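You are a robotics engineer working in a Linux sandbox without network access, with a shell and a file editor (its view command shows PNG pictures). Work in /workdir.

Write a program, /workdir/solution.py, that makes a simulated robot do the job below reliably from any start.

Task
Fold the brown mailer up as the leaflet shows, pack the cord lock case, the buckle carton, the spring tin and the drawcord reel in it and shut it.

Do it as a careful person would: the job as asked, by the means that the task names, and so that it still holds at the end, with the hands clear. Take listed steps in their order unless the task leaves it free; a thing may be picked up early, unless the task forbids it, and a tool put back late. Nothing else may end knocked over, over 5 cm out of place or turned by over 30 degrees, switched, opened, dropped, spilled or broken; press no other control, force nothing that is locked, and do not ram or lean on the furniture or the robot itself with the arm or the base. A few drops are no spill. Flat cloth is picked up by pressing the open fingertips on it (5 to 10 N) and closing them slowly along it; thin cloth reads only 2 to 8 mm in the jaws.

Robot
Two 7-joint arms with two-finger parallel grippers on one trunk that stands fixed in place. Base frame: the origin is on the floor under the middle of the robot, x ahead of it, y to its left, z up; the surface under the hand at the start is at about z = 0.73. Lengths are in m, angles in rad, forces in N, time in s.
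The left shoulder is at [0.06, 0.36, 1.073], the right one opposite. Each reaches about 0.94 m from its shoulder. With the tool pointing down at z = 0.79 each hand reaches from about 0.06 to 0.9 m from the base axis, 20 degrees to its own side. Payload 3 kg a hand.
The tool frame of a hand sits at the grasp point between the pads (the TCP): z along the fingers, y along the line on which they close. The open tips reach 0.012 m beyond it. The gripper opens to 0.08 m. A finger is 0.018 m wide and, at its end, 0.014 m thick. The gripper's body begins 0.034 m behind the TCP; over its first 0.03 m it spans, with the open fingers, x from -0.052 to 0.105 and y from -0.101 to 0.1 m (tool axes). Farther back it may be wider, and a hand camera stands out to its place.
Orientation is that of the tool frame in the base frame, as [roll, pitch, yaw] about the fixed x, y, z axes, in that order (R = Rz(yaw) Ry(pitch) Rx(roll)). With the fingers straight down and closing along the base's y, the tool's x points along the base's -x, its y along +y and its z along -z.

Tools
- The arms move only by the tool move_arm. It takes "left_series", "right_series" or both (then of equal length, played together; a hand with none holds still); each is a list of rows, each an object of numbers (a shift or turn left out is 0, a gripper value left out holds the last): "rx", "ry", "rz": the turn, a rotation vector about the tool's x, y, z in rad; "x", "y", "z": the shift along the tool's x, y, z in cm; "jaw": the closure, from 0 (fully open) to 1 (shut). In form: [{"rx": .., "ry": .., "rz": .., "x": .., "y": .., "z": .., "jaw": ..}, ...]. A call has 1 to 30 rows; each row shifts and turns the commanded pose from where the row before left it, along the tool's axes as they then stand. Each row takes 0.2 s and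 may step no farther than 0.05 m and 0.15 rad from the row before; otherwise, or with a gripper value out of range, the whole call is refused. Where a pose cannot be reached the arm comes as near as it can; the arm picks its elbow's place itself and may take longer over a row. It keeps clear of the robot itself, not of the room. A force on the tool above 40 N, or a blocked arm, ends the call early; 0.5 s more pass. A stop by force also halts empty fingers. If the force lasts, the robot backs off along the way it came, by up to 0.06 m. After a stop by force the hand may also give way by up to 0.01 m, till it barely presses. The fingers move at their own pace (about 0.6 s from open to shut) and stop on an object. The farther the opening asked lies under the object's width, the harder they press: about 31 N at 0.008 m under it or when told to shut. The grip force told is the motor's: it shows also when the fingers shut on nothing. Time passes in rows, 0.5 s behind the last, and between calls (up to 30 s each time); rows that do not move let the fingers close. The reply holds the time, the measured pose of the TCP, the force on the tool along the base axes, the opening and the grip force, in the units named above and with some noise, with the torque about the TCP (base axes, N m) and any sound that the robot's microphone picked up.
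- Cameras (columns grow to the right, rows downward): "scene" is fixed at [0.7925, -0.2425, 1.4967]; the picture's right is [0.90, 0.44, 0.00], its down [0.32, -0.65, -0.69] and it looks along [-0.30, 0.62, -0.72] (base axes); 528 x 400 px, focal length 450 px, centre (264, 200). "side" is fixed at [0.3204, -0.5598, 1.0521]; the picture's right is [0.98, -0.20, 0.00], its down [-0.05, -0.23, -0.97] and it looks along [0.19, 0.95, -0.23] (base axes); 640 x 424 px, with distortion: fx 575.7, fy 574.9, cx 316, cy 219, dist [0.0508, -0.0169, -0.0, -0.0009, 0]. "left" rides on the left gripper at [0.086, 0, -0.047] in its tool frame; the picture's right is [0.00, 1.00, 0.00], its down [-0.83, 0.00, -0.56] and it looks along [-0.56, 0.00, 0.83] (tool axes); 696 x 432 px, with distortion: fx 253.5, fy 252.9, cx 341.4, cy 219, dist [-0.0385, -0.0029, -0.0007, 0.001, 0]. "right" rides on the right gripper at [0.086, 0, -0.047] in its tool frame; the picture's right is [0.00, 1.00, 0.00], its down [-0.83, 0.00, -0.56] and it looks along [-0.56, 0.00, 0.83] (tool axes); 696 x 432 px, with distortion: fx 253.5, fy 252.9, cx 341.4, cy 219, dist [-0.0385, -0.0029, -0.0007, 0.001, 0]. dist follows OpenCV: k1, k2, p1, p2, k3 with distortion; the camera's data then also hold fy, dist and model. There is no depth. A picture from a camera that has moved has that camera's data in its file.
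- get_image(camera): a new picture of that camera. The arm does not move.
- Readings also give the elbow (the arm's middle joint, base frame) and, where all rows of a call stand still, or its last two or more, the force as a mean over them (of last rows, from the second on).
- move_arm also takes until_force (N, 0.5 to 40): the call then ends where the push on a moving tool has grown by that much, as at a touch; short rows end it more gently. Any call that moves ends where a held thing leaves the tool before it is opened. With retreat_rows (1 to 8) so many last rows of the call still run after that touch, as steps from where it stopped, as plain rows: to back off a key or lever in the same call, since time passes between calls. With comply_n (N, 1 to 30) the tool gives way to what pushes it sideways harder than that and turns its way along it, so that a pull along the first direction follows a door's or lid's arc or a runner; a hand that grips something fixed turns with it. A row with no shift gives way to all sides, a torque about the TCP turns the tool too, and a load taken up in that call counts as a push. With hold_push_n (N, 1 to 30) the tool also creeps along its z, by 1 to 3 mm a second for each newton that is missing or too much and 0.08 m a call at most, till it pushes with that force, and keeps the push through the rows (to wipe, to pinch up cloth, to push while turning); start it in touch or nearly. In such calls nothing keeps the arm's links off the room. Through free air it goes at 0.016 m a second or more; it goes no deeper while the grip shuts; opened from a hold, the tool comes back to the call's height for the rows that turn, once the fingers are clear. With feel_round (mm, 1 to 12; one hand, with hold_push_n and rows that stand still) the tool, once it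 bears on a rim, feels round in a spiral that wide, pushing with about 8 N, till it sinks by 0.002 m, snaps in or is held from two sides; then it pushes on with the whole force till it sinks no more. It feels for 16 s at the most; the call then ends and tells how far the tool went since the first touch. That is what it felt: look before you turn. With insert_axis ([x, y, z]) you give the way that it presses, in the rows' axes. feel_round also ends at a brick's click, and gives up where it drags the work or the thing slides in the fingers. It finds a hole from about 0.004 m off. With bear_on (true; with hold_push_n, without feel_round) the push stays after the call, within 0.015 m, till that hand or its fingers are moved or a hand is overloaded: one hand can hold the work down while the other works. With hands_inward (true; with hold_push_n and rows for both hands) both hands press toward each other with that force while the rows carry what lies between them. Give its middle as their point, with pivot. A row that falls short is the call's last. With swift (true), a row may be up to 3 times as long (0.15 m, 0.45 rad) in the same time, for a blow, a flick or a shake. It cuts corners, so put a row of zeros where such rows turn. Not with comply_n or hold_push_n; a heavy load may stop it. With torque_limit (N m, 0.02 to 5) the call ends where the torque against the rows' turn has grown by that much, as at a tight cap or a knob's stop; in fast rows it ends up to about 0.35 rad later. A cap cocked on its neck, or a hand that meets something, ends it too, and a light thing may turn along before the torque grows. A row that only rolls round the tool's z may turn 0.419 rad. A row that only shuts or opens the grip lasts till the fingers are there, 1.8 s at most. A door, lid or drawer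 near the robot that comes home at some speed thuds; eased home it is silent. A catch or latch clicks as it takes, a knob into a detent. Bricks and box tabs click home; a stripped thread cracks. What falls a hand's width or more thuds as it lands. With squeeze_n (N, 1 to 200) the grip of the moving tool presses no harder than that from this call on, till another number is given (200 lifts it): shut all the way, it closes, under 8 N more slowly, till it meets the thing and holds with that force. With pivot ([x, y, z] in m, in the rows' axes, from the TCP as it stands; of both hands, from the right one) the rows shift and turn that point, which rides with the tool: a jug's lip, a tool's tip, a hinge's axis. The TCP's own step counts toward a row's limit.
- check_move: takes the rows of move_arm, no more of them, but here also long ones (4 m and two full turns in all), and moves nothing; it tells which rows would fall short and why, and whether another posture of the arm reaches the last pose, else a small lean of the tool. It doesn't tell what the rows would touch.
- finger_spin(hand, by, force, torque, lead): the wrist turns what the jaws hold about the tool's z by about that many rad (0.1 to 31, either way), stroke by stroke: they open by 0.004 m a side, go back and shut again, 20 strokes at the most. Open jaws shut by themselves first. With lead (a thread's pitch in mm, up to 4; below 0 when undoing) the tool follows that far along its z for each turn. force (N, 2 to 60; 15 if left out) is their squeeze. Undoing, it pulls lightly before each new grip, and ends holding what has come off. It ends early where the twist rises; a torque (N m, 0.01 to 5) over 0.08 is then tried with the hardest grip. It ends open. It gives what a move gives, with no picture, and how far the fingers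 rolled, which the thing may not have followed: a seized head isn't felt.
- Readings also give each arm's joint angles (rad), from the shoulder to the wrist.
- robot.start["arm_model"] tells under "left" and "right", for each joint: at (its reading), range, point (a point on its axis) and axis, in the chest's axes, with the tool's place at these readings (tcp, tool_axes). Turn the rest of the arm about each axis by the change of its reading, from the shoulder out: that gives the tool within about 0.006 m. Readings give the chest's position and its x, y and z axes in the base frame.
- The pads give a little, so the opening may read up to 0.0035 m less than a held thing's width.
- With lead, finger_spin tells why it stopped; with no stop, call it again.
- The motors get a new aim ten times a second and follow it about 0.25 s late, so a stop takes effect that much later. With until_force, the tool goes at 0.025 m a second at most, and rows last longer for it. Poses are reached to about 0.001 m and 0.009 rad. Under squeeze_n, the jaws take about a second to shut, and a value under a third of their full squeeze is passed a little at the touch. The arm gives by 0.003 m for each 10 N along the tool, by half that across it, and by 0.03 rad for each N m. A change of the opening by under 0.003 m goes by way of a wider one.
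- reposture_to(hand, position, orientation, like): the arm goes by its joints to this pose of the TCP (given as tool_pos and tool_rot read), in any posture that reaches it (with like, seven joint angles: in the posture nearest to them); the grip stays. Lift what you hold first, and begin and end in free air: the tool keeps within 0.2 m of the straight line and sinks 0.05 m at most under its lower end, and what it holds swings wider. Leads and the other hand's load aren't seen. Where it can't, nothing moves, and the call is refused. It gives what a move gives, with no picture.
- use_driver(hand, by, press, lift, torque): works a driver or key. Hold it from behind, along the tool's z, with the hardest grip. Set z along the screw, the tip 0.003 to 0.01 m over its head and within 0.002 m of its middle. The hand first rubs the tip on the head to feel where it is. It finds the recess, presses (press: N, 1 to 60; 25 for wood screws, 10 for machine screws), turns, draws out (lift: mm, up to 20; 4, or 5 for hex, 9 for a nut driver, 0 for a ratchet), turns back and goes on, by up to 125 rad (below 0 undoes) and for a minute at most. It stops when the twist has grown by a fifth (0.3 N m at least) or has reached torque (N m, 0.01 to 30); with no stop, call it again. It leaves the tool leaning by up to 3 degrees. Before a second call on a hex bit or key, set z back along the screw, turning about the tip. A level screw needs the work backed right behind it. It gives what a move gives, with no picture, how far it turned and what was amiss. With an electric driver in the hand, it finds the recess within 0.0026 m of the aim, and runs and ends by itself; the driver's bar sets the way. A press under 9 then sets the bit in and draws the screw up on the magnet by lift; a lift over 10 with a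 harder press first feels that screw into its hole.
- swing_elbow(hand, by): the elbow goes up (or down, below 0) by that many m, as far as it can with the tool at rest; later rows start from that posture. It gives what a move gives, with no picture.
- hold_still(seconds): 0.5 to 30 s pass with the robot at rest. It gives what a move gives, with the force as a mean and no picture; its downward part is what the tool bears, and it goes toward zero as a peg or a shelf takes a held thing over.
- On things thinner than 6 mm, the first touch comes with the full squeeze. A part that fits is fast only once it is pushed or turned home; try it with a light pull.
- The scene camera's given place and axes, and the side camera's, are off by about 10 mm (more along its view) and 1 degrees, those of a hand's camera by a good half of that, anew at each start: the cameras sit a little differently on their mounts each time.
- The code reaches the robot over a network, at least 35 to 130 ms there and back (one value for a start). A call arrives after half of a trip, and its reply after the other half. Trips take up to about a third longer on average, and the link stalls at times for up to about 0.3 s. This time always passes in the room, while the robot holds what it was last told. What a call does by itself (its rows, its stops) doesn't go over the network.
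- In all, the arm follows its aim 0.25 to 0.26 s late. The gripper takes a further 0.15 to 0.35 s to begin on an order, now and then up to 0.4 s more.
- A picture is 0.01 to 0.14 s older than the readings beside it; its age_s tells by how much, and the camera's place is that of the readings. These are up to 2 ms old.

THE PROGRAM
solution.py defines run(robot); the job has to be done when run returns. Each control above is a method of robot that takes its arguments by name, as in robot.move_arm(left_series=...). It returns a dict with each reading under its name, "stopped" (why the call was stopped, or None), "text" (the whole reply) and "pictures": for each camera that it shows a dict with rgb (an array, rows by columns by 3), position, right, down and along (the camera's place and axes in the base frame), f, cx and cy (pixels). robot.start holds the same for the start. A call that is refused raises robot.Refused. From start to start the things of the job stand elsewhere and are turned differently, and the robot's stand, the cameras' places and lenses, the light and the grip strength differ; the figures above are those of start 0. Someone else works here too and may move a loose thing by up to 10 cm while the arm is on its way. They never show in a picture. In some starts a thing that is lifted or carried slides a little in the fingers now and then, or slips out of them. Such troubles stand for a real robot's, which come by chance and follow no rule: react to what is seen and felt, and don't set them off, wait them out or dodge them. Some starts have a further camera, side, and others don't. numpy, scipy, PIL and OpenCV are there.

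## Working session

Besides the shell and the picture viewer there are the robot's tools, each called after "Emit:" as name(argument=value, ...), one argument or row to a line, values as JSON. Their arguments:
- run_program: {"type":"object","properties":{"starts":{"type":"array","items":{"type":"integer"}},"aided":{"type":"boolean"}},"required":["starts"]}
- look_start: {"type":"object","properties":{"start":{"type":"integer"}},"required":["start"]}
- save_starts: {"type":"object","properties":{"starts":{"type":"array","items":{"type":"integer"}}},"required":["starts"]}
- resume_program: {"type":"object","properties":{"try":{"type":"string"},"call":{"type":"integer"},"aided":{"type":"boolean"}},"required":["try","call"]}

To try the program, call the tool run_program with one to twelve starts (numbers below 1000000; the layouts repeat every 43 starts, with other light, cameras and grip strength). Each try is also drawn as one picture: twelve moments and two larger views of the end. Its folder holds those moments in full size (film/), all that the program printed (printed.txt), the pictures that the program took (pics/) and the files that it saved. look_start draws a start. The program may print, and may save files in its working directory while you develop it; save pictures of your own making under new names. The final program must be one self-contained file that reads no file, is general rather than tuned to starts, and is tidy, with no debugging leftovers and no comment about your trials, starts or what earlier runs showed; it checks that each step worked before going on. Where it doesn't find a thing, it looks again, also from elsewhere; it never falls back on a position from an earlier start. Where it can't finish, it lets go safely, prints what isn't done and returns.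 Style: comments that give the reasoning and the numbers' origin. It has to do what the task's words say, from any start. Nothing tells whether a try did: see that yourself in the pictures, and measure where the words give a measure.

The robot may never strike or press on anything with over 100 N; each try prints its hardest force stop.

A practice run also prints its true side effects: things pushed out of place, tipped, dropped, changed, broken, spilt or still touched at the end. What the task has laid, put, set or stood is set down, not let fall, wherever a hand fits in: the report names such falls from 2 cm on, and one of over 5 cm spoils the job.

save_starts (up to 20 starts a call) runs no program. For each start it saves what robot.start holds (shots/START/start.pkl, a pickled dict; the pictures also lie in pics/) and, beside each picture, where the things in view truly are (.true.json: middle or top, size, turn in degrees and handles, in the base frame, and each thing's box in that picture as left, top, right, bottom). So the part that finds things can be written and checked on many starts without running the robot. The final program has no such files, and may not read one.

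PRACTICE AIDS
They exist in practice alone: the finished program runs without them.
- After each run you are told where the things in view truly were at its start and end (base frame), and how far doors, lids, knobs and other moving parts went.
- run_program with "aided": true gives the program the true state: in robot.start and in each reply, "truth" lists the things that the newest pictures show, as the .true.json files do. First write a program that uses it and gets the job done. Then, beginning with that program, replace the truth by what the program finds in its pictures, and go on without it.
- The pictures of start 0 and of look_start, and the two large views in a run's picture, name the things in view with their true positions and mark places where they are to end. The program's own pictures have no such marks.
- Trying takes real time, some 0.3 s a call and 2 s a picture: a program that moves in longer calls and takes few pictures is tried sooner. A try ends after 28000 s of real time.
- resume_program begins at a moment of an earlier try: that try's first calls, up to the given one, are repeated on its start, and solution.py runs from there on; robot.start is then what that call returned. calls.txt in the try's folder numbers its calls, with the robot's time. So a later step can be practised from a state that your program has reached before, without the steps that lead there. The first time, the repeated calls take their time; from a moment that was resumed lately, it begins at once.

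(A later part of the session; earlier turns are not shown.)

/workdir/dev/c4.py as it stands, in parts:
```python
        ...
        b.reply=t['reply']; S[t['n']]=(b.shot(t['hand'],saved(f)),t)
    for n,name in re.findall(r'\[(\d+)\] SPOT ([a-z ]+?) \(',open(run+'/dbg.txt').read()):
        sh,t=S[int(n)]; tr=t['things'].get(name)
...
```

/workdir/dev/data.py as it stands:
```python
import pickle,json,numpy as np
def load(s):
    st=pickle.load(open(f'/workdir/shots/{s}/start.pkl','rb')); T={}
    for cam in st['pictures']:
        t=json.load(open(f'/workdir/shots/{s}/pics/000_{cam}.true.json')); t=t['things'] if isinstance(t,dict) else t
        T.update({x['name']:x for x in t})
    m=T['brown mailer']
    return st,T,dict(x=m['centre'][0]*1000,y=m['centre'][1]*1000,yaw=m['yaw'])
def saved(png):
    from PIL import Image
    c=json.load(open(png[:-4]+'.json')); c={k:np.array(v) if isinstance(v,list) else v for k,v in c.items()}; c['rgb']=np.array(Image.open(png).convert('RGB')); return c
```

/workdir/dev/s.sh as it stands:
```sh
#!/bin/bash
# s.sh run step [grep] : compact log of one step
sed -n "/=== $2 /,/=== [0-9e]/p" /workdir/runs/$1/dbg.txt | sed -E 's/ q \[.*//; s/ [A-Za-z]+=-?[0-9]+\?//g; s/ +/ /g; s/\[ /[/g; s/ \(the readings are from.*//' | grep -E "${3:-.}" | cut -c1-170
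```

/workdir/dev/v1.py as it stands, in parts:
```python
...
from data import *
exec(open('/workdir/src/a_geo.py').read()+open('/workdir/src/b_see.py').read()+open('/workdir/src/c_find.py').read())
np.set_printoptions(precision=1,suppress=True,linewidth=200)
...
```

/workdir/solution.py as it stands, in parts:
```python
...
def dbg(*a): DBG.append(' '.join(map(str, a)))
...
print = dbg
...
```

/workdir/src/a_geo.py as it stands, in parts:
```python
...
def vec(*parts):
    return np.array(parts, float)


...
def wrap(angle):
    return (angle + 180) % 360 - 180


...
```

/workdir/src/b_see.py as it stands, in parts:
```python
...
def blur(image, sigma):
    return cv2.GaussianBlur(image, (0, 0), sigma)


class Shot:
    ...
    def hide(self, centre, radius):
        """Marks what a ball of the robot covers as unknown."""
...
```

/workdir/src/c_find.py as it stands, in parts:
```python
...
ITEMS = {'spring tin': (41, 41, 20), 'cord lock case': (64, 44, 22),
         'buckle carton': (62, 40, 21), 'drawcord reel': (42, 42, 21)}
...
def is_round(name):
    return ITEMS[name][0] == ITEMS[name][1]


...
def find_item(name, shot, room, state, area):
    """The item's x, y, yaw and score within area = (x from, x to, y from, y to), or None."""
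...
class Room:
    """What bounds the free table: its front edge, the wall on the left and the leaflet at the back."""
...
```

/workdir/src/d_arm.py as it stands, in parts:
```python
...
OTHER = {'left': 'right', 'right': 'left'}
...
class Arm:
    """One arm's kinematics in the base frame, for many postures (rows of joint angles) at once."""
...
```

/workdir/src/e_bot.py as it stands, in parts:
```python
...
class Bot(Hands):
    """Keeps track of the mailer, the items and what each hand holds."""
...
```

```bash
cd /workdir && cat src/f_items.py
```

```text
# ---------------------------------------------------------------- handling the items
# The left hand does this, since the items lie on its side. A grasp is given in the item's
# frame (x along its length) as the tool's axes and the width that the jaws will read.

GRASP_HEIGHT = 11 + TIP  # the fingertips reach halfway down an item
CARRY_HEIGHT = 45 + TIP  # it is carried 12 mm above the others, so that it has not far to fall


def grasp_pose(item, grasp, height):
    """A leaning hand aims its fingertips at the item, not its TCP."""
    R = rot(Z, item['yaw']) @ grasp[0]
    return vec(item['x'] - 18 * R[0, 2], item['y'] - 18 * R[1, 2], TABLE + height), R


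def at_item(bot, item, grasp, height):
    """The waypoint, in the left hand's frame of work, that has this grasp over the item."""
    return bot.to_frame('left', grasp_pose(item, grasp, height))


def reach_of(name):
    length, width, _ = ITEMS[name]
    return length / 2 if is_round(name) else np.hypot(length, width) / 2


def outline_of(name, item):
    length, width, _ = ITEMS[name]
    angles = np.arange(0, 360, 15)
    ring = np.column_stack([cos(angles), sin(angles), 0 * angles])
    ring = ring if is_round(name) else ring / np.abs(ring).max(1, keepdims=True)
    return (ring * vec(length, width, 0) / 2) @ rot(Z, item['yaw']).T + vec(item['x'], item['y'], TABLE + 20)


def grasp_margin(bot, name, grasp):
    """How much room the hand has at this grasp: from the wall, the leaflet, the mailer, the other items
    and the end of its reach (the wrist, 215 mm behind the TCP, gets 790 mm from the shoulder)."""
    p, R = grasp_pose(bot.items[name], grasp, GRASP_HEIGHT)
    body = some(hand_balls(p[None], R[None]), 0, FINGERS)
    around = np.vstack([outline_of(other, place) for other, place in bot.items.items() if other != name]
                       + [in_room(EDGE_POINTS, bot.state)])
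    margin = min(bot.room.clearance(body)[0], gap(body, (around, vec(0)))[0],
                 765 - np.hypot(*(p - 215 * R[:, 2] - bot.arm['left'].points[0])[:2]))
    x, y, _ = np.abs((around - p) @ upright(R)).T
    # The fingers stand 8 mm off the item and are 13.5 mm thick; 5 mm from them is as good as 10 from a wall.
    return min(margin, 5 + np.maximum(x - 9, y - grasp[1] / 2 - 21.5).min())


def plain_grasps(name):
    """Upright, across the length: the way the item goes into the mailer."""
    return [(down(rot(Z, turn) @ Y), ITEMS[name][0]) for turn in range(0, 360, 30 if is_round(name) else 180)]


def awkward_grasps(name):
    """Also across the width, askew (the jaws turn the item straight) and leaning."""
    length, width, _ = ITEMS[name]
    turns = range(0, 360, 15) if is_round(name) else [t + d for t in range(0, 360, 90) for d in (0, -15, 15)]
    return [(rot(Z, turn) @ lean(Y, tilt) @ down(Y), length if abs(cos(turn)) > 0.7 else width)
            for turn in turns for tilt in (0, -15, 15, -30, 28)]


def pick(bot, name, grasps, onward):
    """Takes the item with the grasp that suits both it and the way onward(grasp); returns that grasp."""
    def way(grasp):
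        item = bot.items[name]
        clear = {**item, 'x': min(item['x'], 740), 'y': min(item['y'], bot.room.wall - 130)}  # where the hand can turn
        return [at_item(bot, place, grasp, z) for place, z in
                ((clear, 150), (item, 130), (item, GRASP_HEIGHT), (item, CARRY_HEIGHT), (clear, CARRY_HEIGHT))] + onward(grasp)

    def effort(grasp):
        return max(0, 15 - grasp_margin(bot, name, grasp)) + 4 * np.linalg.norm(grasp[0][:2, 2])

    bot.release('left')
    for _ in range(3):
        grasp = min(sorted(grasps, key=effort)[:6], key=lambda grasp: effort(grasp) + bot.plan('left', way(grasp))[1])
        bot.clear_for('left', way(grasp))
        bot.swing('left', way(grasp))
        bot.go('left', [(*w, min(80, grasp[1] + 16)) for w in way(grasp)[:2]])
        # A last look from close by, since someone may have moved it.
        was = bot.items[name]
        if not bot.spot(name, [bot.shot('left')], (was['x'] - 110, was['x'] + 110, was['y'] - 110, was['y'] + 110)):
            del bot.items[name]
            raise Trouble(f'the {name} is no longer there')
        item = bot.items[name]
        item['yaw'] = was['yaw'] + wrap(2 * (item['yaw'] - was['yaw'])) / 2
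        if near(was, item, 15, 15):
            break
    else:
        raise Trouble(f'the {name} does not stay put')
    above, low, *lifted = way(grasp)[1:5]
    bot.go('left', [above, moved(low, z=30)])
    bot.go('left', [low], step=8, again=0, until_force=15)
    bot.grip('left', 0)
    if abs(bot.width('left') - grasp[1]) > 6:
        raise Trouble(f'the {name} is not in the jaws')
    bot.go('left', lifted, step=18)
    return grasp


def still_held(bot, name, grasp):
    if abs(bot.width('left') - grasp[1]) > 6:
        raise Trouble(f'the {name} has slipped out')


def swept_by_blank(bot):
    """Level points that the blank passes over on its way to the place of work."""
    if bot.state.get('back', 0) > 40:
        return in_room(EDGE_POINTS, bot.state)[:, :2]
    places = carry_places(bot.state, bot.first_place) + carry_places(bot.first_place, bot.place)
    points = [in_room(EDGE_POINTS, place)[::6, :2] for place in places]
    # The camera of the hand that holds the lid down comes low beside it, and so do the fingers that raise the left flap.
    return np.vstack(points + [vec(bot.first_place['x'] + 165, bot.first_place['y'] + 190)]
                     + [vec(bot.place['x'] + x, bot.place['y'] + y) for x in (-50, -28, -6) for y in (230, 262)])


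def badly_placed(bot, name, swept):
    item = bot.items[name]
    return (np.hypot(*(swept - (item['x'], item['y'])).T).min() < reach_of(name) + 8
            or max(grasp_margin(bot, name, grasp) for grasp in plain_grasps(name)) < 8)


def free_spot(bot, name, swept):
    """A place with room all round, where the item can lie with its length ahead."""
    def worth(spot):
        others = [distance(spot, item) for other, item in bot.items.items() if other != name]
        clear = np.hypot(*(swept - (spot['x'], spot['y'])).T).min()
        return min(others + [115, 2 * clear]) - 0.03 * distance(spot, bot.items[name])

    room = bot.room
    return max(({'x': x, 'y': y, 'yaw': 0} for x in np.arange(max(room.edge + 50, 380), 760, 15)
                for y in np.arange(bot.place['y'] + 200, room.wall - 124, 15)
                if x < room.foot(y + vec(-50, 0, 50)).min() - 100), key=worth)


def shift_item(bot, name, swept):
    """Sets the item down in a free place."""
    spot = free_spot(bot, name, swept)

    def onward(grasp):
        item = bot.items[name]
        ahead = np.degrees(np.arctan2(grasp[0][1, 1], grasp[0][0, 1]))
        askew = wrap(4 * ahead) / 4
        yaw = item['yaw'] + wrap(2 * (-(ahead if is_round(name) else askew) - item['yaw'])) / 2
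        return [at_item(bot, {**spot, 'yaw': yaw}, grasp, z) for z in (CARRY_HEIGHT, GRASP_HEIGHT + 1)]

    bot.set_frame('left', ROOM)
    grasp = pick(bot, name, awkward_grasps(name), onward)
    way = onward(grasp)
    bot.go('left', way[:-1], step=35)
    bot.go('left', way[-1:], step=9, again=0)
    still_held(bot, name, grasp)
    bot.grip('left', min(80, grasp[1] + 14))
    bot.rise('left')
    bot.items[name] = spot


def find_missing(bot, names):
    for name in names:
        if name not in bot.items:
            bot.search(name)


def make_room(bot):
    """Moves the items that lie where the blank is to go, or where they are hard to grasp."""
    find_missing(bot, ITEMS)
    swept = swept_by_blank(bot)
    for name in ITEMS:
        if badly_placed(bot, name, swept):
            shift_item(bot, name, swept)


# Two rows, seen from the front wall, filled from the right. The upright lid keeps the hand from the back row,
# so an item for it is set down in the middle and pushed. name: where it is set down, up to which x and y the floor
# is still bare, and the fingers' x, y and opening as they push it.
PACKING = {'spring tin': ((33, -4), (78, 48), [(33, -38, 14), (33, -32, 14), (47, -3, 14)]),
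           'cord lock case': ((-22, -6), (22, 48), [(-22, -41, 20), (-22, -3, 20)]),
           'buckle carton': ((23, -23), (78, -1), [(-26, -23, 0), (-5, -23, 0)]),
           'drawcord reel': ((-33, -23), (0, -1), [])}


def fingers(x, y, z, opening=None):
    """Upright in the mailer, closing along its length; z is the fingertips' height."""
    return vec(x, y, z + TIP), down(-Y), opening


def put_in(bot, name, x, y):
    def onward(grasp):
        # Round the lid's left wing, then over the wall (61 mm) in front of the lid.
        p, R = at_item(bot, bot.items[name], grasp, CARRY_HEIGHT)
        return [(vec(-270, np.clip(p[1], -60, 120), p[2]), R), fingers(-270, -22, 45), fingers(-160, -22, 45),
                fingers(-160, -22, 85), fingers(x, -22, 85), fingers(x, y, 66), fingers(x, y, 30), fingers(x, y, 18)]

    bring(bot, bot.place)
    find_missing(bot, [name])
    if max(grasp_margin(bot, name, grasp) for grasp in plain_grasps(name)) < 3:
        shift_item(bot, name, swept_by_blank(bot))
    bot.set_frame('left', bot.state)
    grasp = pick(bot, name, plain_grasps(name), onward)
    way = onward(grasp)
    del bot.items[name]
    bot.go('left', way[:-2], step=35)
    # The hand's body clears the walls by 3 mm with the fingertips at 18; the item is then 4 mm above the base.
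    bot.go('left', way[-2:], step=9, again=0)
    still_held(bot, name, grasp)
    bot.grip('left', grasp[1] + 6)
    bot.packed.append(name)


def fallen_in(shot, state, bare):
    """The x, y and yaw in the mailer of whatever hides the part of its floor that should be bare, or None."""
    xs, ys = np.arange(-78, bare[0]), np.arange(-46, bare[1])
    grid = np.stack(np.broadcast_arrays(xs[:, None], ys, 24), 2) @ rot(Z, state['yaw']).T + vec(state['x'], state['y'], TABLE)
    patch = np.uint8(sample(shot.brown, shot.pixels(grid)) < 0.5)
    for operation, size in ((cv2.MORPH_CLOSE, 11), (cv2.MORPH_OPEN, 15)):
        patch = cv2.morphologyEx(patch, operation, np.ones((size, size)), borderValue=0)
    if patch.sum() < 450:  # a third of the smallest item's top
        return None
    (column, row), _, angle = cv2.minAreaRect(cv2.findNonZero(patch))
    return xs[0] + row, ys[0] + column, wrap(-4 * angle) / 4


def draw_into_place(bot, name):
    """If the item has slipped out over the mailer, it may lie in the next one's way or lean on a wall. The
    fingertips bear on its top and draw it to where it belongs; another look tells whether it has followed."""
    goal, bare, _ = PACKING[name]
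    for attempt in range(3):
        bot.approach('left', [fingers(-20, -30, bot.high)])
        lying = fallen_in(bot.shot('left'), bot.state, bare)
        if lying is None:
            return
        x, y, yaw = lying
        # The hand's body has to keep off the lid, which lets it turn by 20 degrees.
        yaw = 0 if is_round(name) else np.clip(yaw, -20, 20)
        if attempt and np.hypot(x - goal[0], y - goal[1]) < 7 and abs(yaw) < 8:
            break
        x, y, top = np.clip(x, -62, 62), np.clip(y, -40, -4), 2 * HALF_CARD + ITEMS[name][2]
        way = [(vec(x, y, z + TIP), rot(Z, yaw) @ down(-Y), 6) for z in (90, 50, top)]
        bot.go('left', way[:2])
        bot.go('left', way[2:], step=5, again=0)
        bot.press('left', 6)
        z = bot.pose('left')[0][2] - TIP
        bot.go('left', [fingers(*goal, z), fingers(*goal, z + 6), fingers(goal[0], -22, 90)], step=7, again=0)
    bot.packed.append(name)


def pack(bot, name):
    (x, y), _, pushes = PACKING[name]
    if name not in bot.items and name not in bot.packed:
        draw_into_place(bot, name)
    if name not in bot.packed:
        put_in(bot, name, x, y)
    elif pushes:
        bot.approach('left', [fingers(x, -22, 90)])
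    else:
        return
    # The fingertips pass over the item at 32 and push it at 18.
    way = [fingers(x, y, 32)]
    if pushes:
        way += [fingers(*pushes[0][:2], 32, pushes[0][2])] * 3 + [fingers(*p[:2], 18, p[2]) for p in pushes]
    bot.go('left', way, step=12)
    p, R = bot.pose('left')
    bot.go('left', [(p + vec(0, -3, 15), R), (vec(p[0], -22, 90), R), (vec(p[0], -30, bot.high), R)])
    bot.look(['left'])
```

```bash
cd /workdir && grep SPOT runs/088_start217/dbg.txt; dev/s.sh 088_start217 11 | cut -d'|' -f1 | head -40; grep -A12 "=== 11" runs/088_start224/dbg.txt | cut -d'|' -f1; grep SPOT runs/088_start224/dbg.txt; cat src/c_find.py | sed -n '/^ITEMS/,$p'
```

```text
[14] SPOT spring tin (699,487) err(2.0,-0.3) 0 score 0.86
[14] SPOT cord lock case (657,268) err(0.6,-1.9) -0 score 0.59
[14] SPOT buckle carton (694,404) err(-0.5,-1.1) 0 score 0.26
[14] SPOT drawcord reel (483,314) err(1.3,-0.5) 0 score 0.85
[17] SPOT spring tin (697,492) err(-0.3,4.9) 0 score 0.89
[28] SPOT drawcord reel (484,315) err(2.1,-0.4) 0 score 0.87
[318] SPOT spring tin (570,420) err(2.1,-0.9) 0 score 0.87
[331] SPOT cord lock case (657,270) err(1.1,-0.2) -0 score 0.76
[344] SPOT buckle carton (724,405) err(29.1,-0.5) -1 score 0.38
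[348] SPOT buckle carton (726,403) err(30.8,-1.7) -2 score 0.34
[361] SPOT buckle carton (726,403) err(30.7,-2.2) -1 score 0.33
[374] SPOT buckle carton (726,404) err(30.6,-1.5) -1 score 0.34
[387] SPOT buckle carton (726,403) err(31.1,-1.8) -1 score 0.36
[400] SPOT buckle carton (726,403) err(30.7,-2.0) -1 score 0.32
[413] SPOT buckle carton (722,419) err(33.4,-1.6) -1 score 0.29
[417] SPOT buckle carton (721,423) err(32.2,1.8) -3 score 0.31
[341] === 11 packing the buckle carton t=633 real 479
[342] swing l cost 1.6 [-0.1 0.3 0. 1.8 -0. 1.1 -3.2] 
[343] pick:1209 l [-377 192 130] e [0.2 -1.5 -0.6] F [-0.1 -0.1 -0.8] w 77.8 
[344] SPOT buckle carton (724,405) err(29.1,-0.5) -1 score 0.38
[345] swing:898 l [-377 192 300] e [-1. -1.1 -1.2] F [0.1 -0.1 -0.3] w 77.8 
[346] swing l cost 0.8 [-0.1 0.4 0. 1.6 -0. 1.1 -3.2] 
[347] pick:1209 l [-379 222 130] e [1.1 -1.7 1.4] F [-0.4 0.7 0.2] w 77.8 
[348] SPOT buckle carton (726,403) err(30.8,-1.7) -2 score 0.34
[349] pick:1222 l [-377 224 53] e [-0.5 -3.4 0.3] F [0.3 -0.2 0.5] w 77.8 
[350] pick:1223 l [-377 224 23] e [-0.3 0.1 0.4] F [-0.1 -0.3 -0.6] w 77.8 
[351] pick:1224 l [-377 224 23] e [-0.3 0.1 0.5] F [-0.3 0.1 0.5] w 0.0 
packing the buckle carton: the buckle carton is not in the jaws
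[352] release:1037 l [-377 224 98] e [-1.6 0.7 -0.4] F [-0.5 -0.3 1.2] w 49.2 
[353] let_go:1054 l [-377 224 300] e [-1.2 1.1 0.9] F [-0.8 0.7 -0.3] w 49.2 
[354] swing l cost 0.5 [0.4 -0.3 -0.1 2.5 -0. 1. -1.3] 
[355] swing r cost 0.4 [0.5 -0.2 -0.1 2.4 -0. 1. -1.1] 
[357] LOOK lr 0.98 err(1.2,-0.3) -0.1 B82(-2) L4(+2) rP88(+8) rI92(-7)
[358] swing r cost 0.2 [-0.1 -1. 0. 2.8 0. 1.4 -0.1] 
[359] swing l cost 1.3 [-0.1 0.4 0. 1.6 -0. 1.1 -3.2] 
[360] pick:1209 l [-377 228 130] e [-1.6 0.6 2.3] F [-0.1 -0.8 0.3] w 77.7 
[361] SPOT buckle carton (726,403) err(30.7,-2.2) -1 score 0.33
[362] pick:1222 l [-377 228 53] e [0.8 0.2 4.1] F [-0. 0.1 1.1] w 77.7 
[363] pick:1223 l [-377 228 23] e [-0.1 0.4 0.6] F [-2. 0.3 0.4] w 77.7 
[364] pick:1224 l [-377 228 23] e [-0.6 0.6 0.7] F [0.5 -1. -0.1] w 0.1 
packing the buckle carton: the buckle carton is not in the jaws
[365] release:1037 l [-377 228 98] e [1. -0.6 0.9] F [0.5 -0.1 -0.5] w 49.3 
[366] let_go:1054 l [-377 228 300] e [0.6 3.2 3.3] F [-0.8 -0.8 -0.6] w 49.3 
[367] swing l cost 0.5 [0.4 -0.3 -0.1 2.5 -0. 1. -1.3] 
[368] swing r cost 0.4 [0.5 -0.2 -0.1 2.4 -0. 1. -1.1] 
[370] LOOK lr 1.00 err(0.4,0.1) -0.1 B84(-0) L3(+1) rP88(+8) rI92(-7)
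[371] swing r cost 0.2 [-0.1 -1. 0. 2.8 0. 1.4 -0.1] 
[372] swing l cost 1.3 [-0.1 0.4 0. 1.6 -0. 1.1 -3.2] 
[373] pick:1209 l [-376 228 130] e [-0.9 0.5 0.6] F [0.3 -0.2 -0.4] w 77.5 
[374] SPOT buckle carton (726,404) err(30.6,-1.5) -1 score 0.34
[375] pick:1222 l [-376 228 53] e [1.3 -0.9 2.2] F [0.2 0.2 0.5] w 77.5 
[376] pick:1223 l [-376 228 23] e [0.3 0.2 0.4] F [-0.1 -0.5 -1.1] w 77.5 
[377] pick:1224 l [-376 228 23] e [0.4 0.1 0.3] F [1.1 -0.4 0.5] w 0.3 
packing the buckle carton: the buckle carton is not in the jaws
[378] release:1037 l [-376 228 98] e [-0.9 0.3 -1. ] F [0.9 -0.3 0.1] w 50.4 
[379] let_go:1054 l [-376 228 300] e [0.8 -0.6 1.1] F [-0.4 -0.3 0.4] w 50.4 
[296] === 11 packing the buckle carton t=577 real 476
[297]    swing l cost 6.7 [ 0.4 -0.  -0.6  2.2 -0.   1.   1.8] 
[298]     pick:1209 l [-443   81  130] e [-3.6 -1.  -1.6] F [ 0.9 -0.2  0.4] w 77.5 
[299] SPOT buckle carton (579,527) err(-0.8,-0.1) 0 score 0.32
[300]     pick:1222 l [-444   81   53] e [-2.1 -2.6  0.1] F [ 0.4  0.4 -0.1] w 77.5 
[301]     pick:1223 l [-444   81   23] e [-0.1  0.1 -0.4] F [ 0.3  0.1 -0.1] w 77.5 
[302]     pick:1224 l [-444   81   23] e [-0.1  0.1 -0.6] F [-0.3 -0.1 -1.4] w 0.0 
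packing the buckle carton: the buckle carton is not in the jaws
[303]     release:1037 l [-444   81   98] e [0.4 0.3 0.6] F [0.3 0.2 0.2] w 50.6 
[304]     let_go:1054 l [-444   81  300] e [-1.1 -1.2 -0.8] F [-1.2  0.5  0.2] w 50.6 
[306]    swing l cost 4.7 [ 0.3 -0.3 -0.1  2.5 -0.   1.  -1.4] 
[307]    swing r cost 0.4 [ 0.6 -0.2 -0.1  2.3 -0.   1.  -1. ] 
[309] LOOK lr 0.97 err(-0.1,0.6) -0.2 B84(+0) L5(+0) rP88(+7) rI92(-6)
[14] SPOT spring tin (532,442) err(3.2,-0.4) 0 score 0.84
[14] SPOT cord lock case (693,453) err(1.4,-0.2) 0 score 0.57
[14] SPOT buckle carton (579,527) err(-0.9,-0.5) -0 score 0.30
[14] SPOT drawcord reel (452,438) err(1.6,-0.5) 0 score 0.84
[273] SPOT spring tin (533,439) err(3.6,-3.0) 0 score 0.83
[286] SPOT cord lock case (692,451) err(0.4,-1.6) 0 score 0.68
[299] SPOT buckle carton (579,527) err(-0.8,-0.1) 0 score 0.32
[312] SPOT buckle carton (529,543) err(0.2,-0.0) -0 score 0.32
[317] SPOT buckle carton (529,543) err(0.0,-0.2) 0 score 0.36
[331] SPOT drawcord reel (451,441) err(0.9,2.4) 0 score 0.87
ITEMS = {'spring tin': (41, 41, 20), 'cord lock case': (64, 44, 22),
         'buckle carton': (62, 40, 21), 'drawcord reel': (42, 42, 21)}
GRID = 1.5


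def is_round(name):
    return ITEMS[name][0] == ITEMS[name][1]


def item_looks(name, shot):
    """What tells the item from the table: an image, the height at which the pattern lies, and the least score."""
    if name == 'drawcord reel':
        return np.clip(shot.rosy - 0.3, 0, 0.4) / 0.4, 11, 0.35
    if name == 'spring tin':
        return np.clip(-shot.yellow - 0.15, 0, 0.3) / 0.3, 10, 0.35
    if name == 'cord lock case':
        return np.clip(shot.rosy, -0.1, 0.2) * (np.abs(shot.yellow) < 0.4) / 0.2, 13, 0.15
    return shot.light, 21, 0.08


def item_pattern(name, yaw):
    """A pattern that sums to nought; its positive and negative parts each weigh one."""
    span = np.arange(-33, 34) * GRID
    u = np.abs(span[:, None] * cos(yaw) + span * sin(yaw))
    v = np.abs(span * cos(yaw) - span[:, None] * sin(yaw))
    length, width, _ = ITEMS[name]
    # Distance outside the item's outline.
    out = np.hypot(u, v) - length / 2 if is_round(name) else np.maximum(u - length / 2, v - width / 2)
    if is_round(name):
        return blur(np.float32((out < 0) / (out < 0).sum() - (out > 12) / (out > 12).sum()), 4)
    if name == 'cord lock case':
        # Two rows of three orange cord locks, 19 mm apart, in a bluish rim.
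        high = np.minimum(np.hypot(u, v - 9.5), np.hypot(u - 19, v - 9.5)) < 7
        low = (out > -3) & (out < 4)
    else:
        # A white margin between the darker print and the shade round the carton.
        high = (out < 0) & (out > -6)
        low = ((out > 0) & (out < 7)) | ((u < 22) & (v < 11))
    return blur(np.float32(high / high.sum() - low / low.sum()), 0.7)


def find_item(name, shot, room, state, area):
    """The item's x, y, yaw and score within area = (x from, x to, y from, y to), or None."""
    image, height, least = item_looks(name, shot)
    xs, ys = (np.arange(low - 33 * GRID, high + 34 * GRID, GRID) for low, high in (area[:2], area[2:]))
    view, seen = shot.from_above(np.float32(image), xs, ys, height)
    # The mailer, the leaflet and the table's edge would mislead, and so would the two bright round things.
    seen &= ~shot.on_mailer(state, xs, ys, height) & (xs[:, None] < room.foot(ys) + 20) & (xs[:, None] > room.edge + 5)
    if is_round(name):
        view = cv2.morphologyEx(view, cv2.MORPH_CLOSE, np.ones((13, 13)))  # fills in the white label
    else:
        bright = np.float32((shot.rosy > 0.5) | (shot.yellow < -0.35))
        seen &= blur(shot.from_above(bright, xs, ys, height)[0], 4) < 0.08
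    seen = np.float32(seen)
    # What isn't seen takes the shade of its surroundings.
    view = view * seen + (1 - seen) * blur(view * seen, 8) / np.maximum(blur(seen, 8), 1e-4)
    possible = (cv2.blur(seen, (31, 31)) > 0.85) & room.on_table(xs[:, None], ys, 5)
    yaws = [0] if is_round(name) else np.arange(0, 180, 6)
    scores = np.array([cv2.matchTemplate(view, item_pattern(name, yaw), cv2.TM_CCORR) for yaw in yaws])
    scores *= possible[33:-33, 33:-33]
    k, row, column = np.unravel_index(np.argmax(scores), scores.shape)
    best = scores[k, row, column]
    if best < least:
        return None
    # The middle of the peak is steadier than its top.
    turns = np.arange(-3, 4) if len(yaws) > 1 else np.zeros(1, int)
    near = np.pad(scores, ((0, 0), (5, 5), (5, 5)))[(k + turns) % len(yaws), row:row + 11, column:column + 11]
    weights = np.maximum(near - 0.85 * best, 0)
    dk, dr, dc = ((weights * (i - i.mean())).sum() / weights.sum() for i in np.indices(near.shape))
    return {'x': xs[row + 33] + dr * GRID, 'y': ys[column + 33] + dc * GRID, 'yaw': 6 * (k + dk), 'score': best}


class Room:
    """What bounds the free table: its front edge, the wall on the left and the leaflet at the back."""

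    XS, YS = np.arange(150, 1050, 2.0), np.arange(-450, 850, 2.0)

    def __init__(self, shots, blank):
        xs, ys = self.XS, self.YS
        # The floor is darker than the table. The robot's stand is darker still, so the edge is the farthest clear step.
        steps = self.all_along(np.hstack([s[:, np.abs(ys - blank['y']) < 350] for s in self.slopes(shots, 0)]))
        steps *= xs < blank['x']
        self.edge = float(xs[(steps >= min(0.025, steps.max())) & (steps >= np.roll(steps, 1))].max())
        # The wall throws a dark seam some 22 mm before its face.
        steps = self.all_along(np.vstack([-s[np.abs(xs - self.edge - 200) < 180] for s in self.slopes(shots, 1)]).T)
        self.wall = float(ys[np.argmax(steps * (ys > blank['y'] + 250))]) + 22
        self.feet = self.leaflet_foot(shots, blank)
        # The leaflet is 265 mm high and leans back by 0.6 of its height.
        self.leaflet = np.array([(x + 0.6 * z + 15, y, TABLE + z) for x, y in zip(self.feet[::20], ys[::20])
                                 if x < xs[-1] for z in range(25, 266, 40)]).reshape(-1, 3)

    def slopes(self, shots, axis):
        """Each shot's change of brightness along the axis; NaN where there is card or no view."""
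        for shot in shots:
            light, seen = shot.from_above(shot.light, self.XS, self.YS)
            bare = seen & (shot.from_above(shot.brown, self.XS, self.YS)[0] < 0.5)
            bare = cv2.erode(np.uint8(bare), np.ones((9, 9))) > 0
            yield np.where(bare, np.gradient(blur(light, 1.5), axis=axis), np.nan)

    @staticmethod
    def all_along(values):
        """Each row's median, or 0 where too little of the row was seen."""
        counted = np.isfinite(values).sum(1) > 40
        typical = np.zeros(len(values))
        typical[counted] = np.nanmedian(values[counted], axis=1)
        return typical

    def leaflet_foot(self, shots, blank):
        """For each y, where the leaflet stands: 30 mm before the nearest of its brown drawings."""
        xs, ys = self.XS, self.YS
        drawn = np.zeros((len(xs), len(ys)), bool)
        for shot in shots:
            brown, seen = shot.from_above(shot.brown * (shot.rosy > 0.05), xs, ys)
            patches = np.uint8(seen & (brown > 0.7) & ~shot.on_mailer(blank, xs, ys, 0, 15))
            drawn |= cv2.morphologyEx(patches, cv2.MORPH_OPEN, np.ones((13, 13))) > 0
        drawn &= (xs[:, None] > self.edge + 370) & (ys > self.wall - 720) & (ys < self.wall - 30)
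        nearest = np.float32(np.where(drawn.any(0), xs[drawn.argmax(0)] - 30, xs[-1]))
        # The sheet goes on between the drawings and 50 mm beyond them; to the right stands another like it.
        feet = cv2.erode(nearest[None], np.ones((1, 51)))[0]
        right = ys < self.wall - 560
        feet[right] = np.minimum(feet[right], feet[~right][:75].min())
        return feet

    def foot(self, y):
        return np.interp(y, self.YS, self.feet)

    def on_table(self, x, y, margin):
        return (x > self.edge + margin) & (x < self.foot(y) - margin) & (y < self.wall - margin)

    def clearance(self, balls):
        """The least distance to the wall or the leaflet, for each set of balls."""
        centres, radii = balls
        least = (self.wall - centres[:, :, 1] - radii).min(1)
        return np.minimum(least, gap(balls, (self.leaflet, vec(15)))) if len(self.leaflet) else least
```

```bash
cd /workdir && ls runs/088_start217/pics | tail -30 | tr '\n' ' '; python3 -c "
import cv2,numpy as np
a=cv2.imread('runs/088_start217/pics/344_left.png'); b=cv2.imread('runs/088_start217/pics/348_left.png')
cv2.imwrite('pics/a.png',np.hstack([cv2.resize(x[0:260,190:500],None,fx=2,fy=2,interpolation=cv2.INTER_CUBIC) for x in (a,b)]))"; sed -n 1,75p src/b_see.py; cat dev/relook.py
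```

```text
403_right.json 403_right.png 407_left.json 407_left.png 416_left.json 416_left.png 417_right.json 417_right.png 421_left.json 421_left.png 429_left.json 429_left.png 430_right.json 430_right.png 435_left.json 435_left.png 443_left.json 443_left.png 444_right.json 444_right.png 448_left.json 448_left.png 456_left.json 456_left.png 457_right.json 457_right.png 462_left.json 462_left.png 466_left.json 466_left.png 

# ---------------------------------------------------------------- seeing

CORNERS, EDGE_POINTS = panel_points(), panel_points(spacing=5)
PANEL_ENDS = np.cumsum([len(corners) for corners in CORNERS.values()])[:-1]


def sample(image, uv):
    uv = np.asarray(uv, np.float32)
    return cv2.remap(image, uv[..., 0], uv[..., 1], cv2.INTER_LINEAR, borderValue=0)


def blur(image, sigma):
    return cv2.GaussianBlur(image, (0, 0), sigma)


class Shot:
    """A hand camera's picture, freed of distortion, with its colours told against the table's."""

    def __init__(self, picture, mount, casts, hiding):
        # mount: the camera's offset from its given place (3 shifts, 3 turns); calibration updates it.
        # casts: the colour cast as each of this camera's pictures told it; this one's is added.
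        self.mount = mount
        self.place = np.array(picture['position']) * 1000
        self.axes = np.column_stack([picture[k] for k in ('right', 'down', 'along')])
        self.f = vec(picture['f'], picture.get('fy', picture['f']))
        self.centre = vec(picture['cx'], picture['cy'])
        K = np.array([[self.f[0], 0, self.centre[0]], [0, self.f[1], self.centre[1]], [0, 0, 1]])
        rgb = cv2.undistort(np.float32(picture['rgb']), K, np.array(picture.get('dist', np.zeros(5)), float))
        self.known = np.float32(rgb.sum(2) > 0)
        for centre, radius in hiding:
            self.hide(centre, radius)
        # Log colour ratios are the same in sun and shade. Most of a picture is grey table or wall, so its 35th
        # percentile of yellowness is the colour cast. The median outvotes pictures filled by something else.
        red, green, blue = np.moveaxis(np.log(blur(rgb, 0.7) + 4), 2, 0)
        self.light = (red + green + blue) / 3
        yellow, rosy = (red + green) / 2 - blue, red - green
        cast = np.percentile(yellow[self.known > 0], 35)
        casts.append((cast, np.median(rosy[np.abs(yellow - cast) < 0.05])))
        self.yellow, self.rosy = np.array([yellow, rosy]) - np.median(casts, axis=0)[:, None, None]
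        # The card is 0.30 yellower than the table and 0.16 rosier; red and orange things are far rosier.
        self.brown = np.float32(np.clip((self.yellow - 0.05) / 0.2, 0, 1) * (self.rosy < 0.42))
        self.votes = cv2.resize((2 * self.brown - 1) * self.known, None, fx=0.5, fy=0.5, interpolation=cv2.INTER_AREA)

    def local(self, points):
        turn = Rotation.from_rotvec(np.radians(self.mount[3:])).as_matrix()
        return ((points - self.place) @ self.axes - self.mount[:3]) @ turn

    def pixels(self, points):
        q = self.local(points)
        return self.centre + self.f * q[..., :2] / np.maximum(q[..., 2:], 10)

    def hide(self, centre, radius):
        """Marks what a ball of the robot covers as unknown."""
        q = self.local(centre)
        if q[2] > radius / 2:
            across = unit(np.cross(q, X))
            angles = np.arange(0, 360, 30)[:, None]
            rim = q + radius * (cos(angles) * across + sin(angles) * np.cross(unit(q), across))
            uv = self.centre + self.f * rim[:, :2] / np.maximum(rim[:, 2:], 5)
            cv2.fillConvexPoly(self.known, cv2.convexHull(np.int32(uv)), 0)

    def from_above(self, image, xs, ys, height=0.0):
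        """The image laid on a level grid (rows x, columns y), and where on it anything was seen."""
        grid = np.stack(np.broadcast_arrays(xs[:, None], ys, TABLE + height), 2)
        uv = self.pixels(grid)
        return sample(image, uv), (sample(self.known, uv) > 0.99) & (self.local(grid)[..., 2] > 10)

    def silhouette(self, corners, scale):
        """The mailer's silhouette, from its corners in the base frame, at `scale` times the picture's size."""
        mask = np.zeros([int(n * scale) for n in self.known.shape], np.uint8)
        uv = np.int32(np.round(16 * ((self.pixels(corners) + 0.5) * scale - 0.5)))
        for panel in np.split(uv, PANEL_ENDS):
            for face in np.split(panel, 2):
"""replays logged looks with the current fit: relook.py runs..."""
import glob,pickle,sys,os,re
os.environ['OMP_NUM_THREADS']=os.environ['OPENBLAS_NUM_THREADS']='1'
from data import saved
exec(''.join(open(f).read() for f in sorted(glob.glob('/workdir/src/[a-e]_*.py'))))
cv2.setNumThreads(1)
def looks(run):
    L=pickle.load(open(f'{run}/log.pkl','rb')); s=L['model']; b=Bot.__new__(Bot); b.arm={h:Arm(s['arm_model'][h],s['chest position'],s['chest axes']) for h in OTHER}; b.mount=L['mount']; b.casts={h:list(v) for h,v in L['marks'][max(L['marks'])].get('casts',{'left':[],'right':[]}).items()}
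    P=sorted(f for f in glob.glob(f'{run}/pics/*.png') if '/000_' not in f and f.endswith(('left.png','right.png')))[-len(L['taken']):]
    for t,f in zip(L['taken'],P): t['file']=f
    #off=int(open(f'{run}/calls.txt').read().strip().split('\n')[-1].split()[0])-int([l for l in open(f'{run}/dbg.txt') if '=== end' in l][-1].split(']')[0][1:])
    for k in L['looks']:
        T=[t for t in L['taken'] if k['n']-k['count']<t['n']<=k['n']]
        def shots(T=T):
            out=[]
            for t in T:
                b.reply=t['reply']; out.append(b.shot(t['hand'],saved(t['file'])))
            return out
        m=[v for i,v in L['marks'].items() if v['n']<=k['n']][-1]
        yield k,shots,T[-1]['true'],[n for n in k['prior'] if n in PANELS and n not in m.get('settled',())]
if __name__=='__main__':
  for run in sys.argv[1:]:
    for k,shots,t,loose in looks(run):
        if not k['doubt'] or not t: continue
        st,share=fit_mailer(shots(),k['prior'],loose,k['doubt'])
        bad=lambda s:[f"{n}{s.get(n,0):.0f}/{t.get(n,0):.0f}" for n in k['doubt'] if abs(s.get(n,0)-t.get(n,0))>(12 if 'ear' not in n else 25) and 'wall top' not in n]+[f'{np.hypot(s["x"]-t["x"],s["y"]-t["y"]):.0f}mm']*int(np.hypot(s["x"]-t["x"],s["y"]-t["y"])>3.5)
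        if bad(st) or bad(k['got']) or share<0.7: print(os.path.basename(run),k['n'],f'{share:.2f}','new',bad(st),'old',bad(k['got']),flush=True)[ WARN:0@0.012] global loadsave.cpp:275 findDecoder imread_('runs/088_start217/pics/344_left.png'): can't open/read file: check file path/integrity
[ WARN:0@0.012] global loadsave.cpp:275 findDecoder imread_('runs/088_start217/pics/348_left.png'): can't open/read file: check file path/integrity
Traceback (most recent call last):
  File "<string>", line 4, in <module>
    cv2.imwrite('pics/a.png',np.hstack([cv2.resize(x[0:260,190:500],None,fx=2,fy=2,interpolation=cv2.INTER_CUBIC) for x in (a,b)]))
                                                   ~^^^^^^^^^^^^^^^
TypeError: 'NoneType' object is not subscriptable
```

View /workdir/pics/a.png

```text
The path /workdir/pics/a.png does not exist. Please provide a valid path.
```

```bash
cd /workdir && python3 -c "
import cv2,numpy as np
a=cv2.imread('runs/088_start217/pics/407_left.png'); b=cv2.imread('runs/088_start217/pics/466_left.png')
cv2.imwrite('pics/a.png',np.hstack([cv2.resize(x[0:260,190:500],None,fx=2,fy=2,interpolation=cv2.INTER_CUBIC) for x in (a,b)]))"
```

```text
(no output)
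```

View /workdir/pics/a.png

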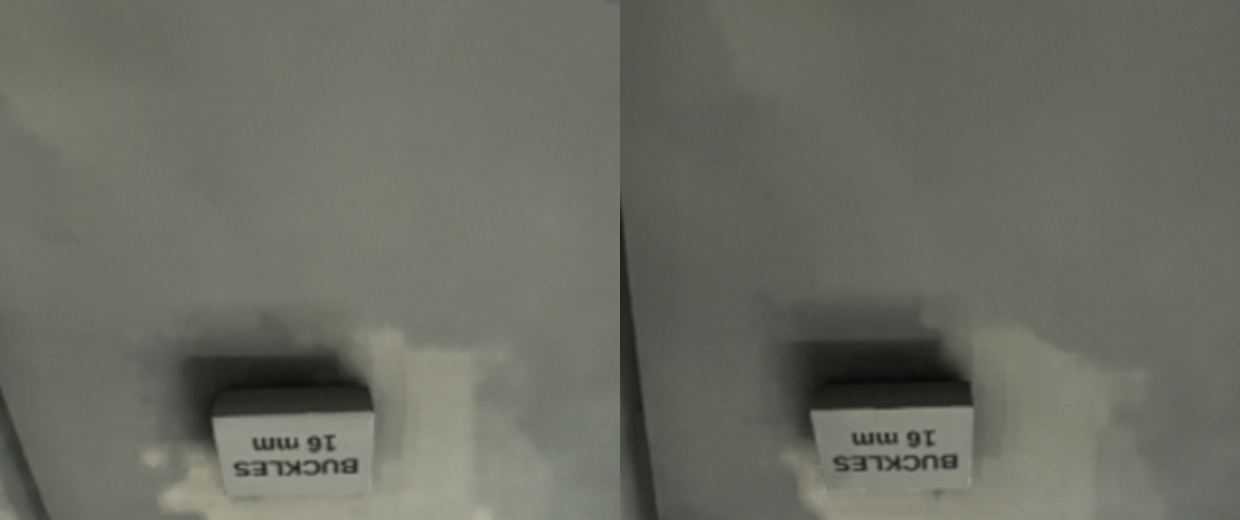

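```bash
cd /workdir/dev && nproc && cat > respot.py <<'E'
"""replays logged item sightings with the current finder: respot.py [name]"""
import glob,pickle,sys,os,re
os.environ['OMP_NUM_THREADS']=os.environ['OPENBLAS_NUM_THREADS']='1'
from data import saved
from multiprocessing import Pool
exec(''.join(open(f).read() for f in sorted(glob.glob('/workdir/src/[a-e]_*.py'))))
if os.environ.get('X'): exec(open(os.environ['X']).read())
cv2.setNumThreads(1)
def sightings(run,names):
    L=pickle.load(open(f'{run}/log.pkl','rb')); s=L['model']; b=Bot.__new__(Bot); b.arm={h:Arm(s['arm_model'][h],s['chest position'],s['chest axes']) for h in OTHER}; b.mount=L['mount']
    if 1 not in L['marks']: return
    m1=L['marks'][1]; room=Room.__new__(Room); room.__dict__=m1['room']
    P=sorted(f for f in glob.glob(f'{run}/pics/*.png') if '/000_' not in f and f.endswith(('left.png','right.png')))[-len(L['taken']):]
    if len(P)!=len(L['taken']): return
    for t,f in zip(L['taken'],P): t['file']=f
    b.casts={'left':[],'right':[]}
    def shot(t): b.reply=t['reply']; return b.shot(t['hand'],saved(t['file']))
    for t in L['taken'][:8]:
        if t['hand']=='left': shot(t)
    for l in open(f'{run}/dbg.txt'):
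        m=re.match(r'\[(\d+)\] SPOT ('+'|'.join(names)+')',l)
        if not m: continue
        n,name=int(m[1]),m[2]; T=[t for t in L['taken'] if t['n']==n]
        if not T or name not in T[0]['things'] or not T[0]['true']: continue
        t=T[0]; th=t['things'][name]; x,y,z=np.array(th['centre'])*1000
        close=t['reply']['left_tool_pos'][2]<0.9
        area=(x-110,x+110,y-110,y+110) if close else (room.edge,950,m1['place']['y']-150,room.wall)
        yield n,name,[shot(u) for u in ([L['taken'][0],t] if n<=m1['n'] and not close else [t])],room,t['true'],area,(x,y,z,th['yaw']),close,t['file']
def work(run):
    out=[]
    try:
      for n,name,shots,room,state,area,(x,y,z,yaw),close,f in sightings(run,NAMES):
        F=[i for i in (find_item(name,s,room,state,area) for s in shots) if i]
        i=max(F,key=lambda i:i['score']) if F else None
        # best score away from the truth
        o=0
        for s in shots:
            s.hide(vec(x,y,z),HIDE); j=find_item(name,s,room,state,area); o=max(o,j['score'] if j else 0)
        out.append((os.path.basename(run),n,name,close,*((np.hypot(i['x']-x,i['y']-y),0 if is_round(name) else abs(wrap(2*(i['yaw']-yaw))/2),i['score']) if i else (999,0,0)),o,f))
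    except Exception as e: print(run,repr(e))
    return out
NAMES=sys.argv[1:] or list(ITEMS); HIDE=35
if __name__=='__main__':
    runs=[os.path.dirname(f) for f in sorted(glob.glob('/workdir/runs/*/log.pkl')) if int(f.split('/')[3][:3])>=58]
    R=sum(Pool().map(work,runs,1),[])
    for name in NAMES:
        for close in (0,1):
            A=np.array([r[4:8] for r in R if r[2]==name and r[3]==close]); g=A[A[:,0]<8]
            print(name,'close' if close else 'far',len(A),'bad',len(A)-len(g),'err',np.percentile(g[:,0],[50,95,100]).round(1),'yaw',np.percentile(g[:,1],[95,100]).round(1),'score',np.percentile(g[:,2],[0,5,50]).round(2),'other',np.percentile(A[:,3],[50,95,100]).round(2),'ratio',np.percentile(g[:,3]/g[:,2],[95,100]).round(2))
    for r in R:
        if r[4]>=8 or r[5]>8 or r[7]>0.8*r[6]: print('  ',*r[:4],np.round(r[4:8],2),os.path.basename(r[8]))
E
time python3 respot.py
```

```text
2
spring tin far 56 bad 0 err [2.2 3.7 4.8] yaw [0. 0.] score [0.81 0.82 0.85] other [0. 0. 0.] ratio [0. 0.]
spring tin close 67 bad 0 err [3.3 5.1 6.1] yaw [0. 0.] score [0.83 0.84 0.85] other [0. 0. 0.] ratio [0. 0.]
cord lock case far 54 bad 0 err [1.  1.9 2.1] yaw [1.4 1.7] score [0.45 0.49 0.59] other [0. 0. 0.] ratio [0. 0.]
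cord lock case close 59 bad 0 err [1.5 3.3 3.4] yaw [0.8 1. ] score [0.53 0.67 0.73] other [0.   0.   0.18] ratio [0.   0.25]
buckle carton far 56 bad 0 err [1.1 2.2 2.6] yaw [1.  1.2] score [0.17 0.18 0.26] other [0.1  0.14 0.16] ratio [0.58 0.6 ]
buckle carton close 77 bad 8 err [1.2 2.3 3.8] yaw [1.2 2.2] score [0.26 0.27 0.3 ] other [0.   0.15 0.23] ratio [0.55 0.79]
drawcord reel far 57 bad 0 err [1.6 2.8 3.1] yaw [0. 0.] score [0.8  0.82 0.86] other [0. 0. 0.] ratio [0. 0.]
drawcord reel close 65 bad 0 err [2.7 4.  5.6] yaw [0. 0.] score [0.86 0.86 0.87] other [0. 0. 0.] ratio [0. 0.]
   088_start217 344 buckle carton True [29.13  1.53  0.38  0.  ] 390_left.png
   088_start217 348 buckle carton True [30.88  1.98  0.34  0.  ] 394_left.png
   088_start217 361 buckle carton True [30.81  1.29  0.33  0.  ] 407_left.png
   088_start217 374 buckle carton True [30.7   1.59  0.34  0.  ] 421_left.png
   088_start217 387 buckle carton True [31.17  1.47  0.36  0.  ] 435_left.png
   088_start217 400 buckle carton True [30.75  1.45  0.32  0.  ] 448_left.png
   088_start217 413 buckle carton True [33.62  1.18  0.29  0.09] 462_left.png
   088_start217 417 buckle carton True [32.25  2.52  0.31  0.12] 466_left.png
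real	1m2.377s
user	1m55.249s
sys	0m3.055s
```

```bash
cd /workdir/dev && cat > /tmp/xa.py <<'E'
import inspect
_src=open('/workdir/src/c_find.py').read()
_src=_src[_src.index('def item_looks'):_src.index('class Room')]
_src=_src.replace("""        high = (out < 0) & (out > -6)
        low = ((out > 0) & (out < 7)) | ((u < 22) & (v < 11))""","""        high = (u < 21) & (v > 2.5) & (v < 10.5)
        low = (out > -6) & (out < -1)""")
_src=_src.replace("""    seen = np.float32(seen)
""","""    if name == 'buckle carton':
        view = np.minimum(cv2.morphologyEx(view, cv2.MORPH_BLACKHAT, np.ones((KS, KS))), CL)
    seen = np.float32(seen)
""").replace("21, 0.08","21, 0.02")
KS=int(os.environ.get('KS',7)); CL=float(os.environ.get('CL',0.25))
exec(_src)
E
X=/tmp/xa.py python3 respot.py 'buckle carton' | head -20; KS=9 CL=0.2 X=/tmp/xa.py python3 respot.py 'buckle carton' | head
```

```text
buckle carton far 56 bad 0 err [1.1 2.4 3.5] yaw [1.8 2.8] score [0.05 0.09 0.16] other [0.06 0.09 0.09] ratio [0.75 0.96]
buckle carton close 77 bad 0 err [1.1 2.2 3.2] yaw [1.9 2.4] score [0.13 0.14 0.15] other [0.05 0.1  0.13] ratio [0.66 0.88]
   072_start103 14 buckle carton False [2.7  0.   0.09 0.08] 017_left.png
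   074_start113 17 buckle carton True [1.68 0.05 0.15 0.13] 021_left.png
   075_start113 17 buckle carton True [1.63 0.02 0.15 0.13] 021_left.png
buckle carton far 56 bad 0 err [0.9 1.9 3. ] yaw [1.8 2.4] score [0.06 0.1  0.14] other [0.07 0.09 0.11] ratio [0.79 0.94]
buckle carton close 77 bad 1 err [1.2 2.2 3.1] yaw [1.9 2.2] score [0.11 0.11 0.12] other [0.06 0.09 0.13] ratio [0.77 1.  ]
   072_start103 14 buckle carton False [1.86 0.66 0.09 0.08] 017_left.png
   072_start108 14 buckle carton False [0.12 1.8  0.06 0.06] 017_left.png
   073_start108 14 buckle carton False [0.15 1.44 0.06 0.06] 017_left.png
   074_start113 17 buckle carton True [97.79 80.1   0.13  0.13] 021_left.png
   075_start113 17 buckle carton True [1.7  0.15 0.13 0.13] 021_left.png
   076_start191 28 buckle carton True [1.22 0.6  0.12 0.1 ] 035_left.png
```

```bash
cd /workdir/dev && cat > /tmp/xa.py <<'E'
_src=open('/workdir/src/c_find.py').read()
_src=_src[_src.index('def item_looks'):_src.index('class Room')]
_src=_src.replace("""    yaws = [0]""","""    if name == 'buckle carton':
        strokes = np.minimum(cv2.morphologyEx(view, cv2.MORPH_BLACKHAT, np.ones((KS, KS))), 0.25)
        possible = possible * np.minimum(1, cv2.blur(strokes, (15, 15)) / CL)
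    yaws = [0]""").replace("21, 0.08","21, 0.02")
KS=int(os.environ.get('KS',7)); CL=float(os.environ.get('CL',0.08))
exec(_src)
E
X=/tmp/xa.py python3 respot.py 'buckle carton' | head -20; KS=11 CL=0.11 X=/tmp/xa.py python3 respot.py 'buckle carton' | head
```

```text
buckle carton far 56 bad 0 err [1.1 2.3 3.1] yaw [1.  1.2] score [0.09 0.17 0.26] other [0.04 0.07 0.08] ratio [0.26 0.39]
buckle carton close 77 bad 7 err [1.2 2.2 3.8] yaw [1.2 2.2] score [0.26 0.27 0.3 ] other [0.03 0.1  0.12] ratio [0.31 0.42]
   088_start217 344 buckle carton True [29.13  1.53  0.38  0.08] 390_left.png
   088_start217 348 buckle carton True [30.88  1.98  0.34  0.05] 394_left.png
   088_start217 361 buckle carton True [30.8   1.29  0.33  0.06] 407_left.png
   088_start217 374 buckle carton True [30.81  1.41  0.34  0.06] 421_left.png
   088_start217 387 buckle carton True [31.18  1.28  0.35  0.07] 435_left.png
   088_start217 400 buckle carton True [30.79  1.4   0.32  0.06] 448_left.png
   088_start217 417 buckle carton True [32.25  2.52  0.31  0.12] 466_left.png
buckle carton far 56 bad 0 err [1.1 2.5 3.4] yaw [1.  1.2] score [0.08 0.14 0.26] other [0.08 0.13 0.15] ratio [0.54 0.94]
buckle carton close 77 bad 8 err [1.2 2.3 3.8] yaw [1.2 2.2] score [0.26 0.27 0.3 ] other [0.04 0.11 0.13] ratio [0.34 0.44]
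   072_start108 14 buckle carton False [0.28 0.34 0.09 0.08] 017_left.png
   073_start108 14 buckle carton False [0.12 0.24 0.08 0.07] 017_left.png
   088_start217 344 buckle carton True [29.13  1.53  0.38  0.08] 390_left.png
   088_start217 348 buckle carton True [30.88  1.98  0.34  0.06] 394_left.png
   088_start217 361 buckle carton True [30.81  1.29  0.33  0.06] 407_left.png
   088_start217 374 buckle carton True [30.7   1.59  0.34  0.07] 421_left.png
   088_start217 387 buckle carton True [31.17  1.47  0.36  0.07] 435_left.png
   088_start217 400 buckle carton True [30.75  1.45  0.32  0.07] 448_left.png
```

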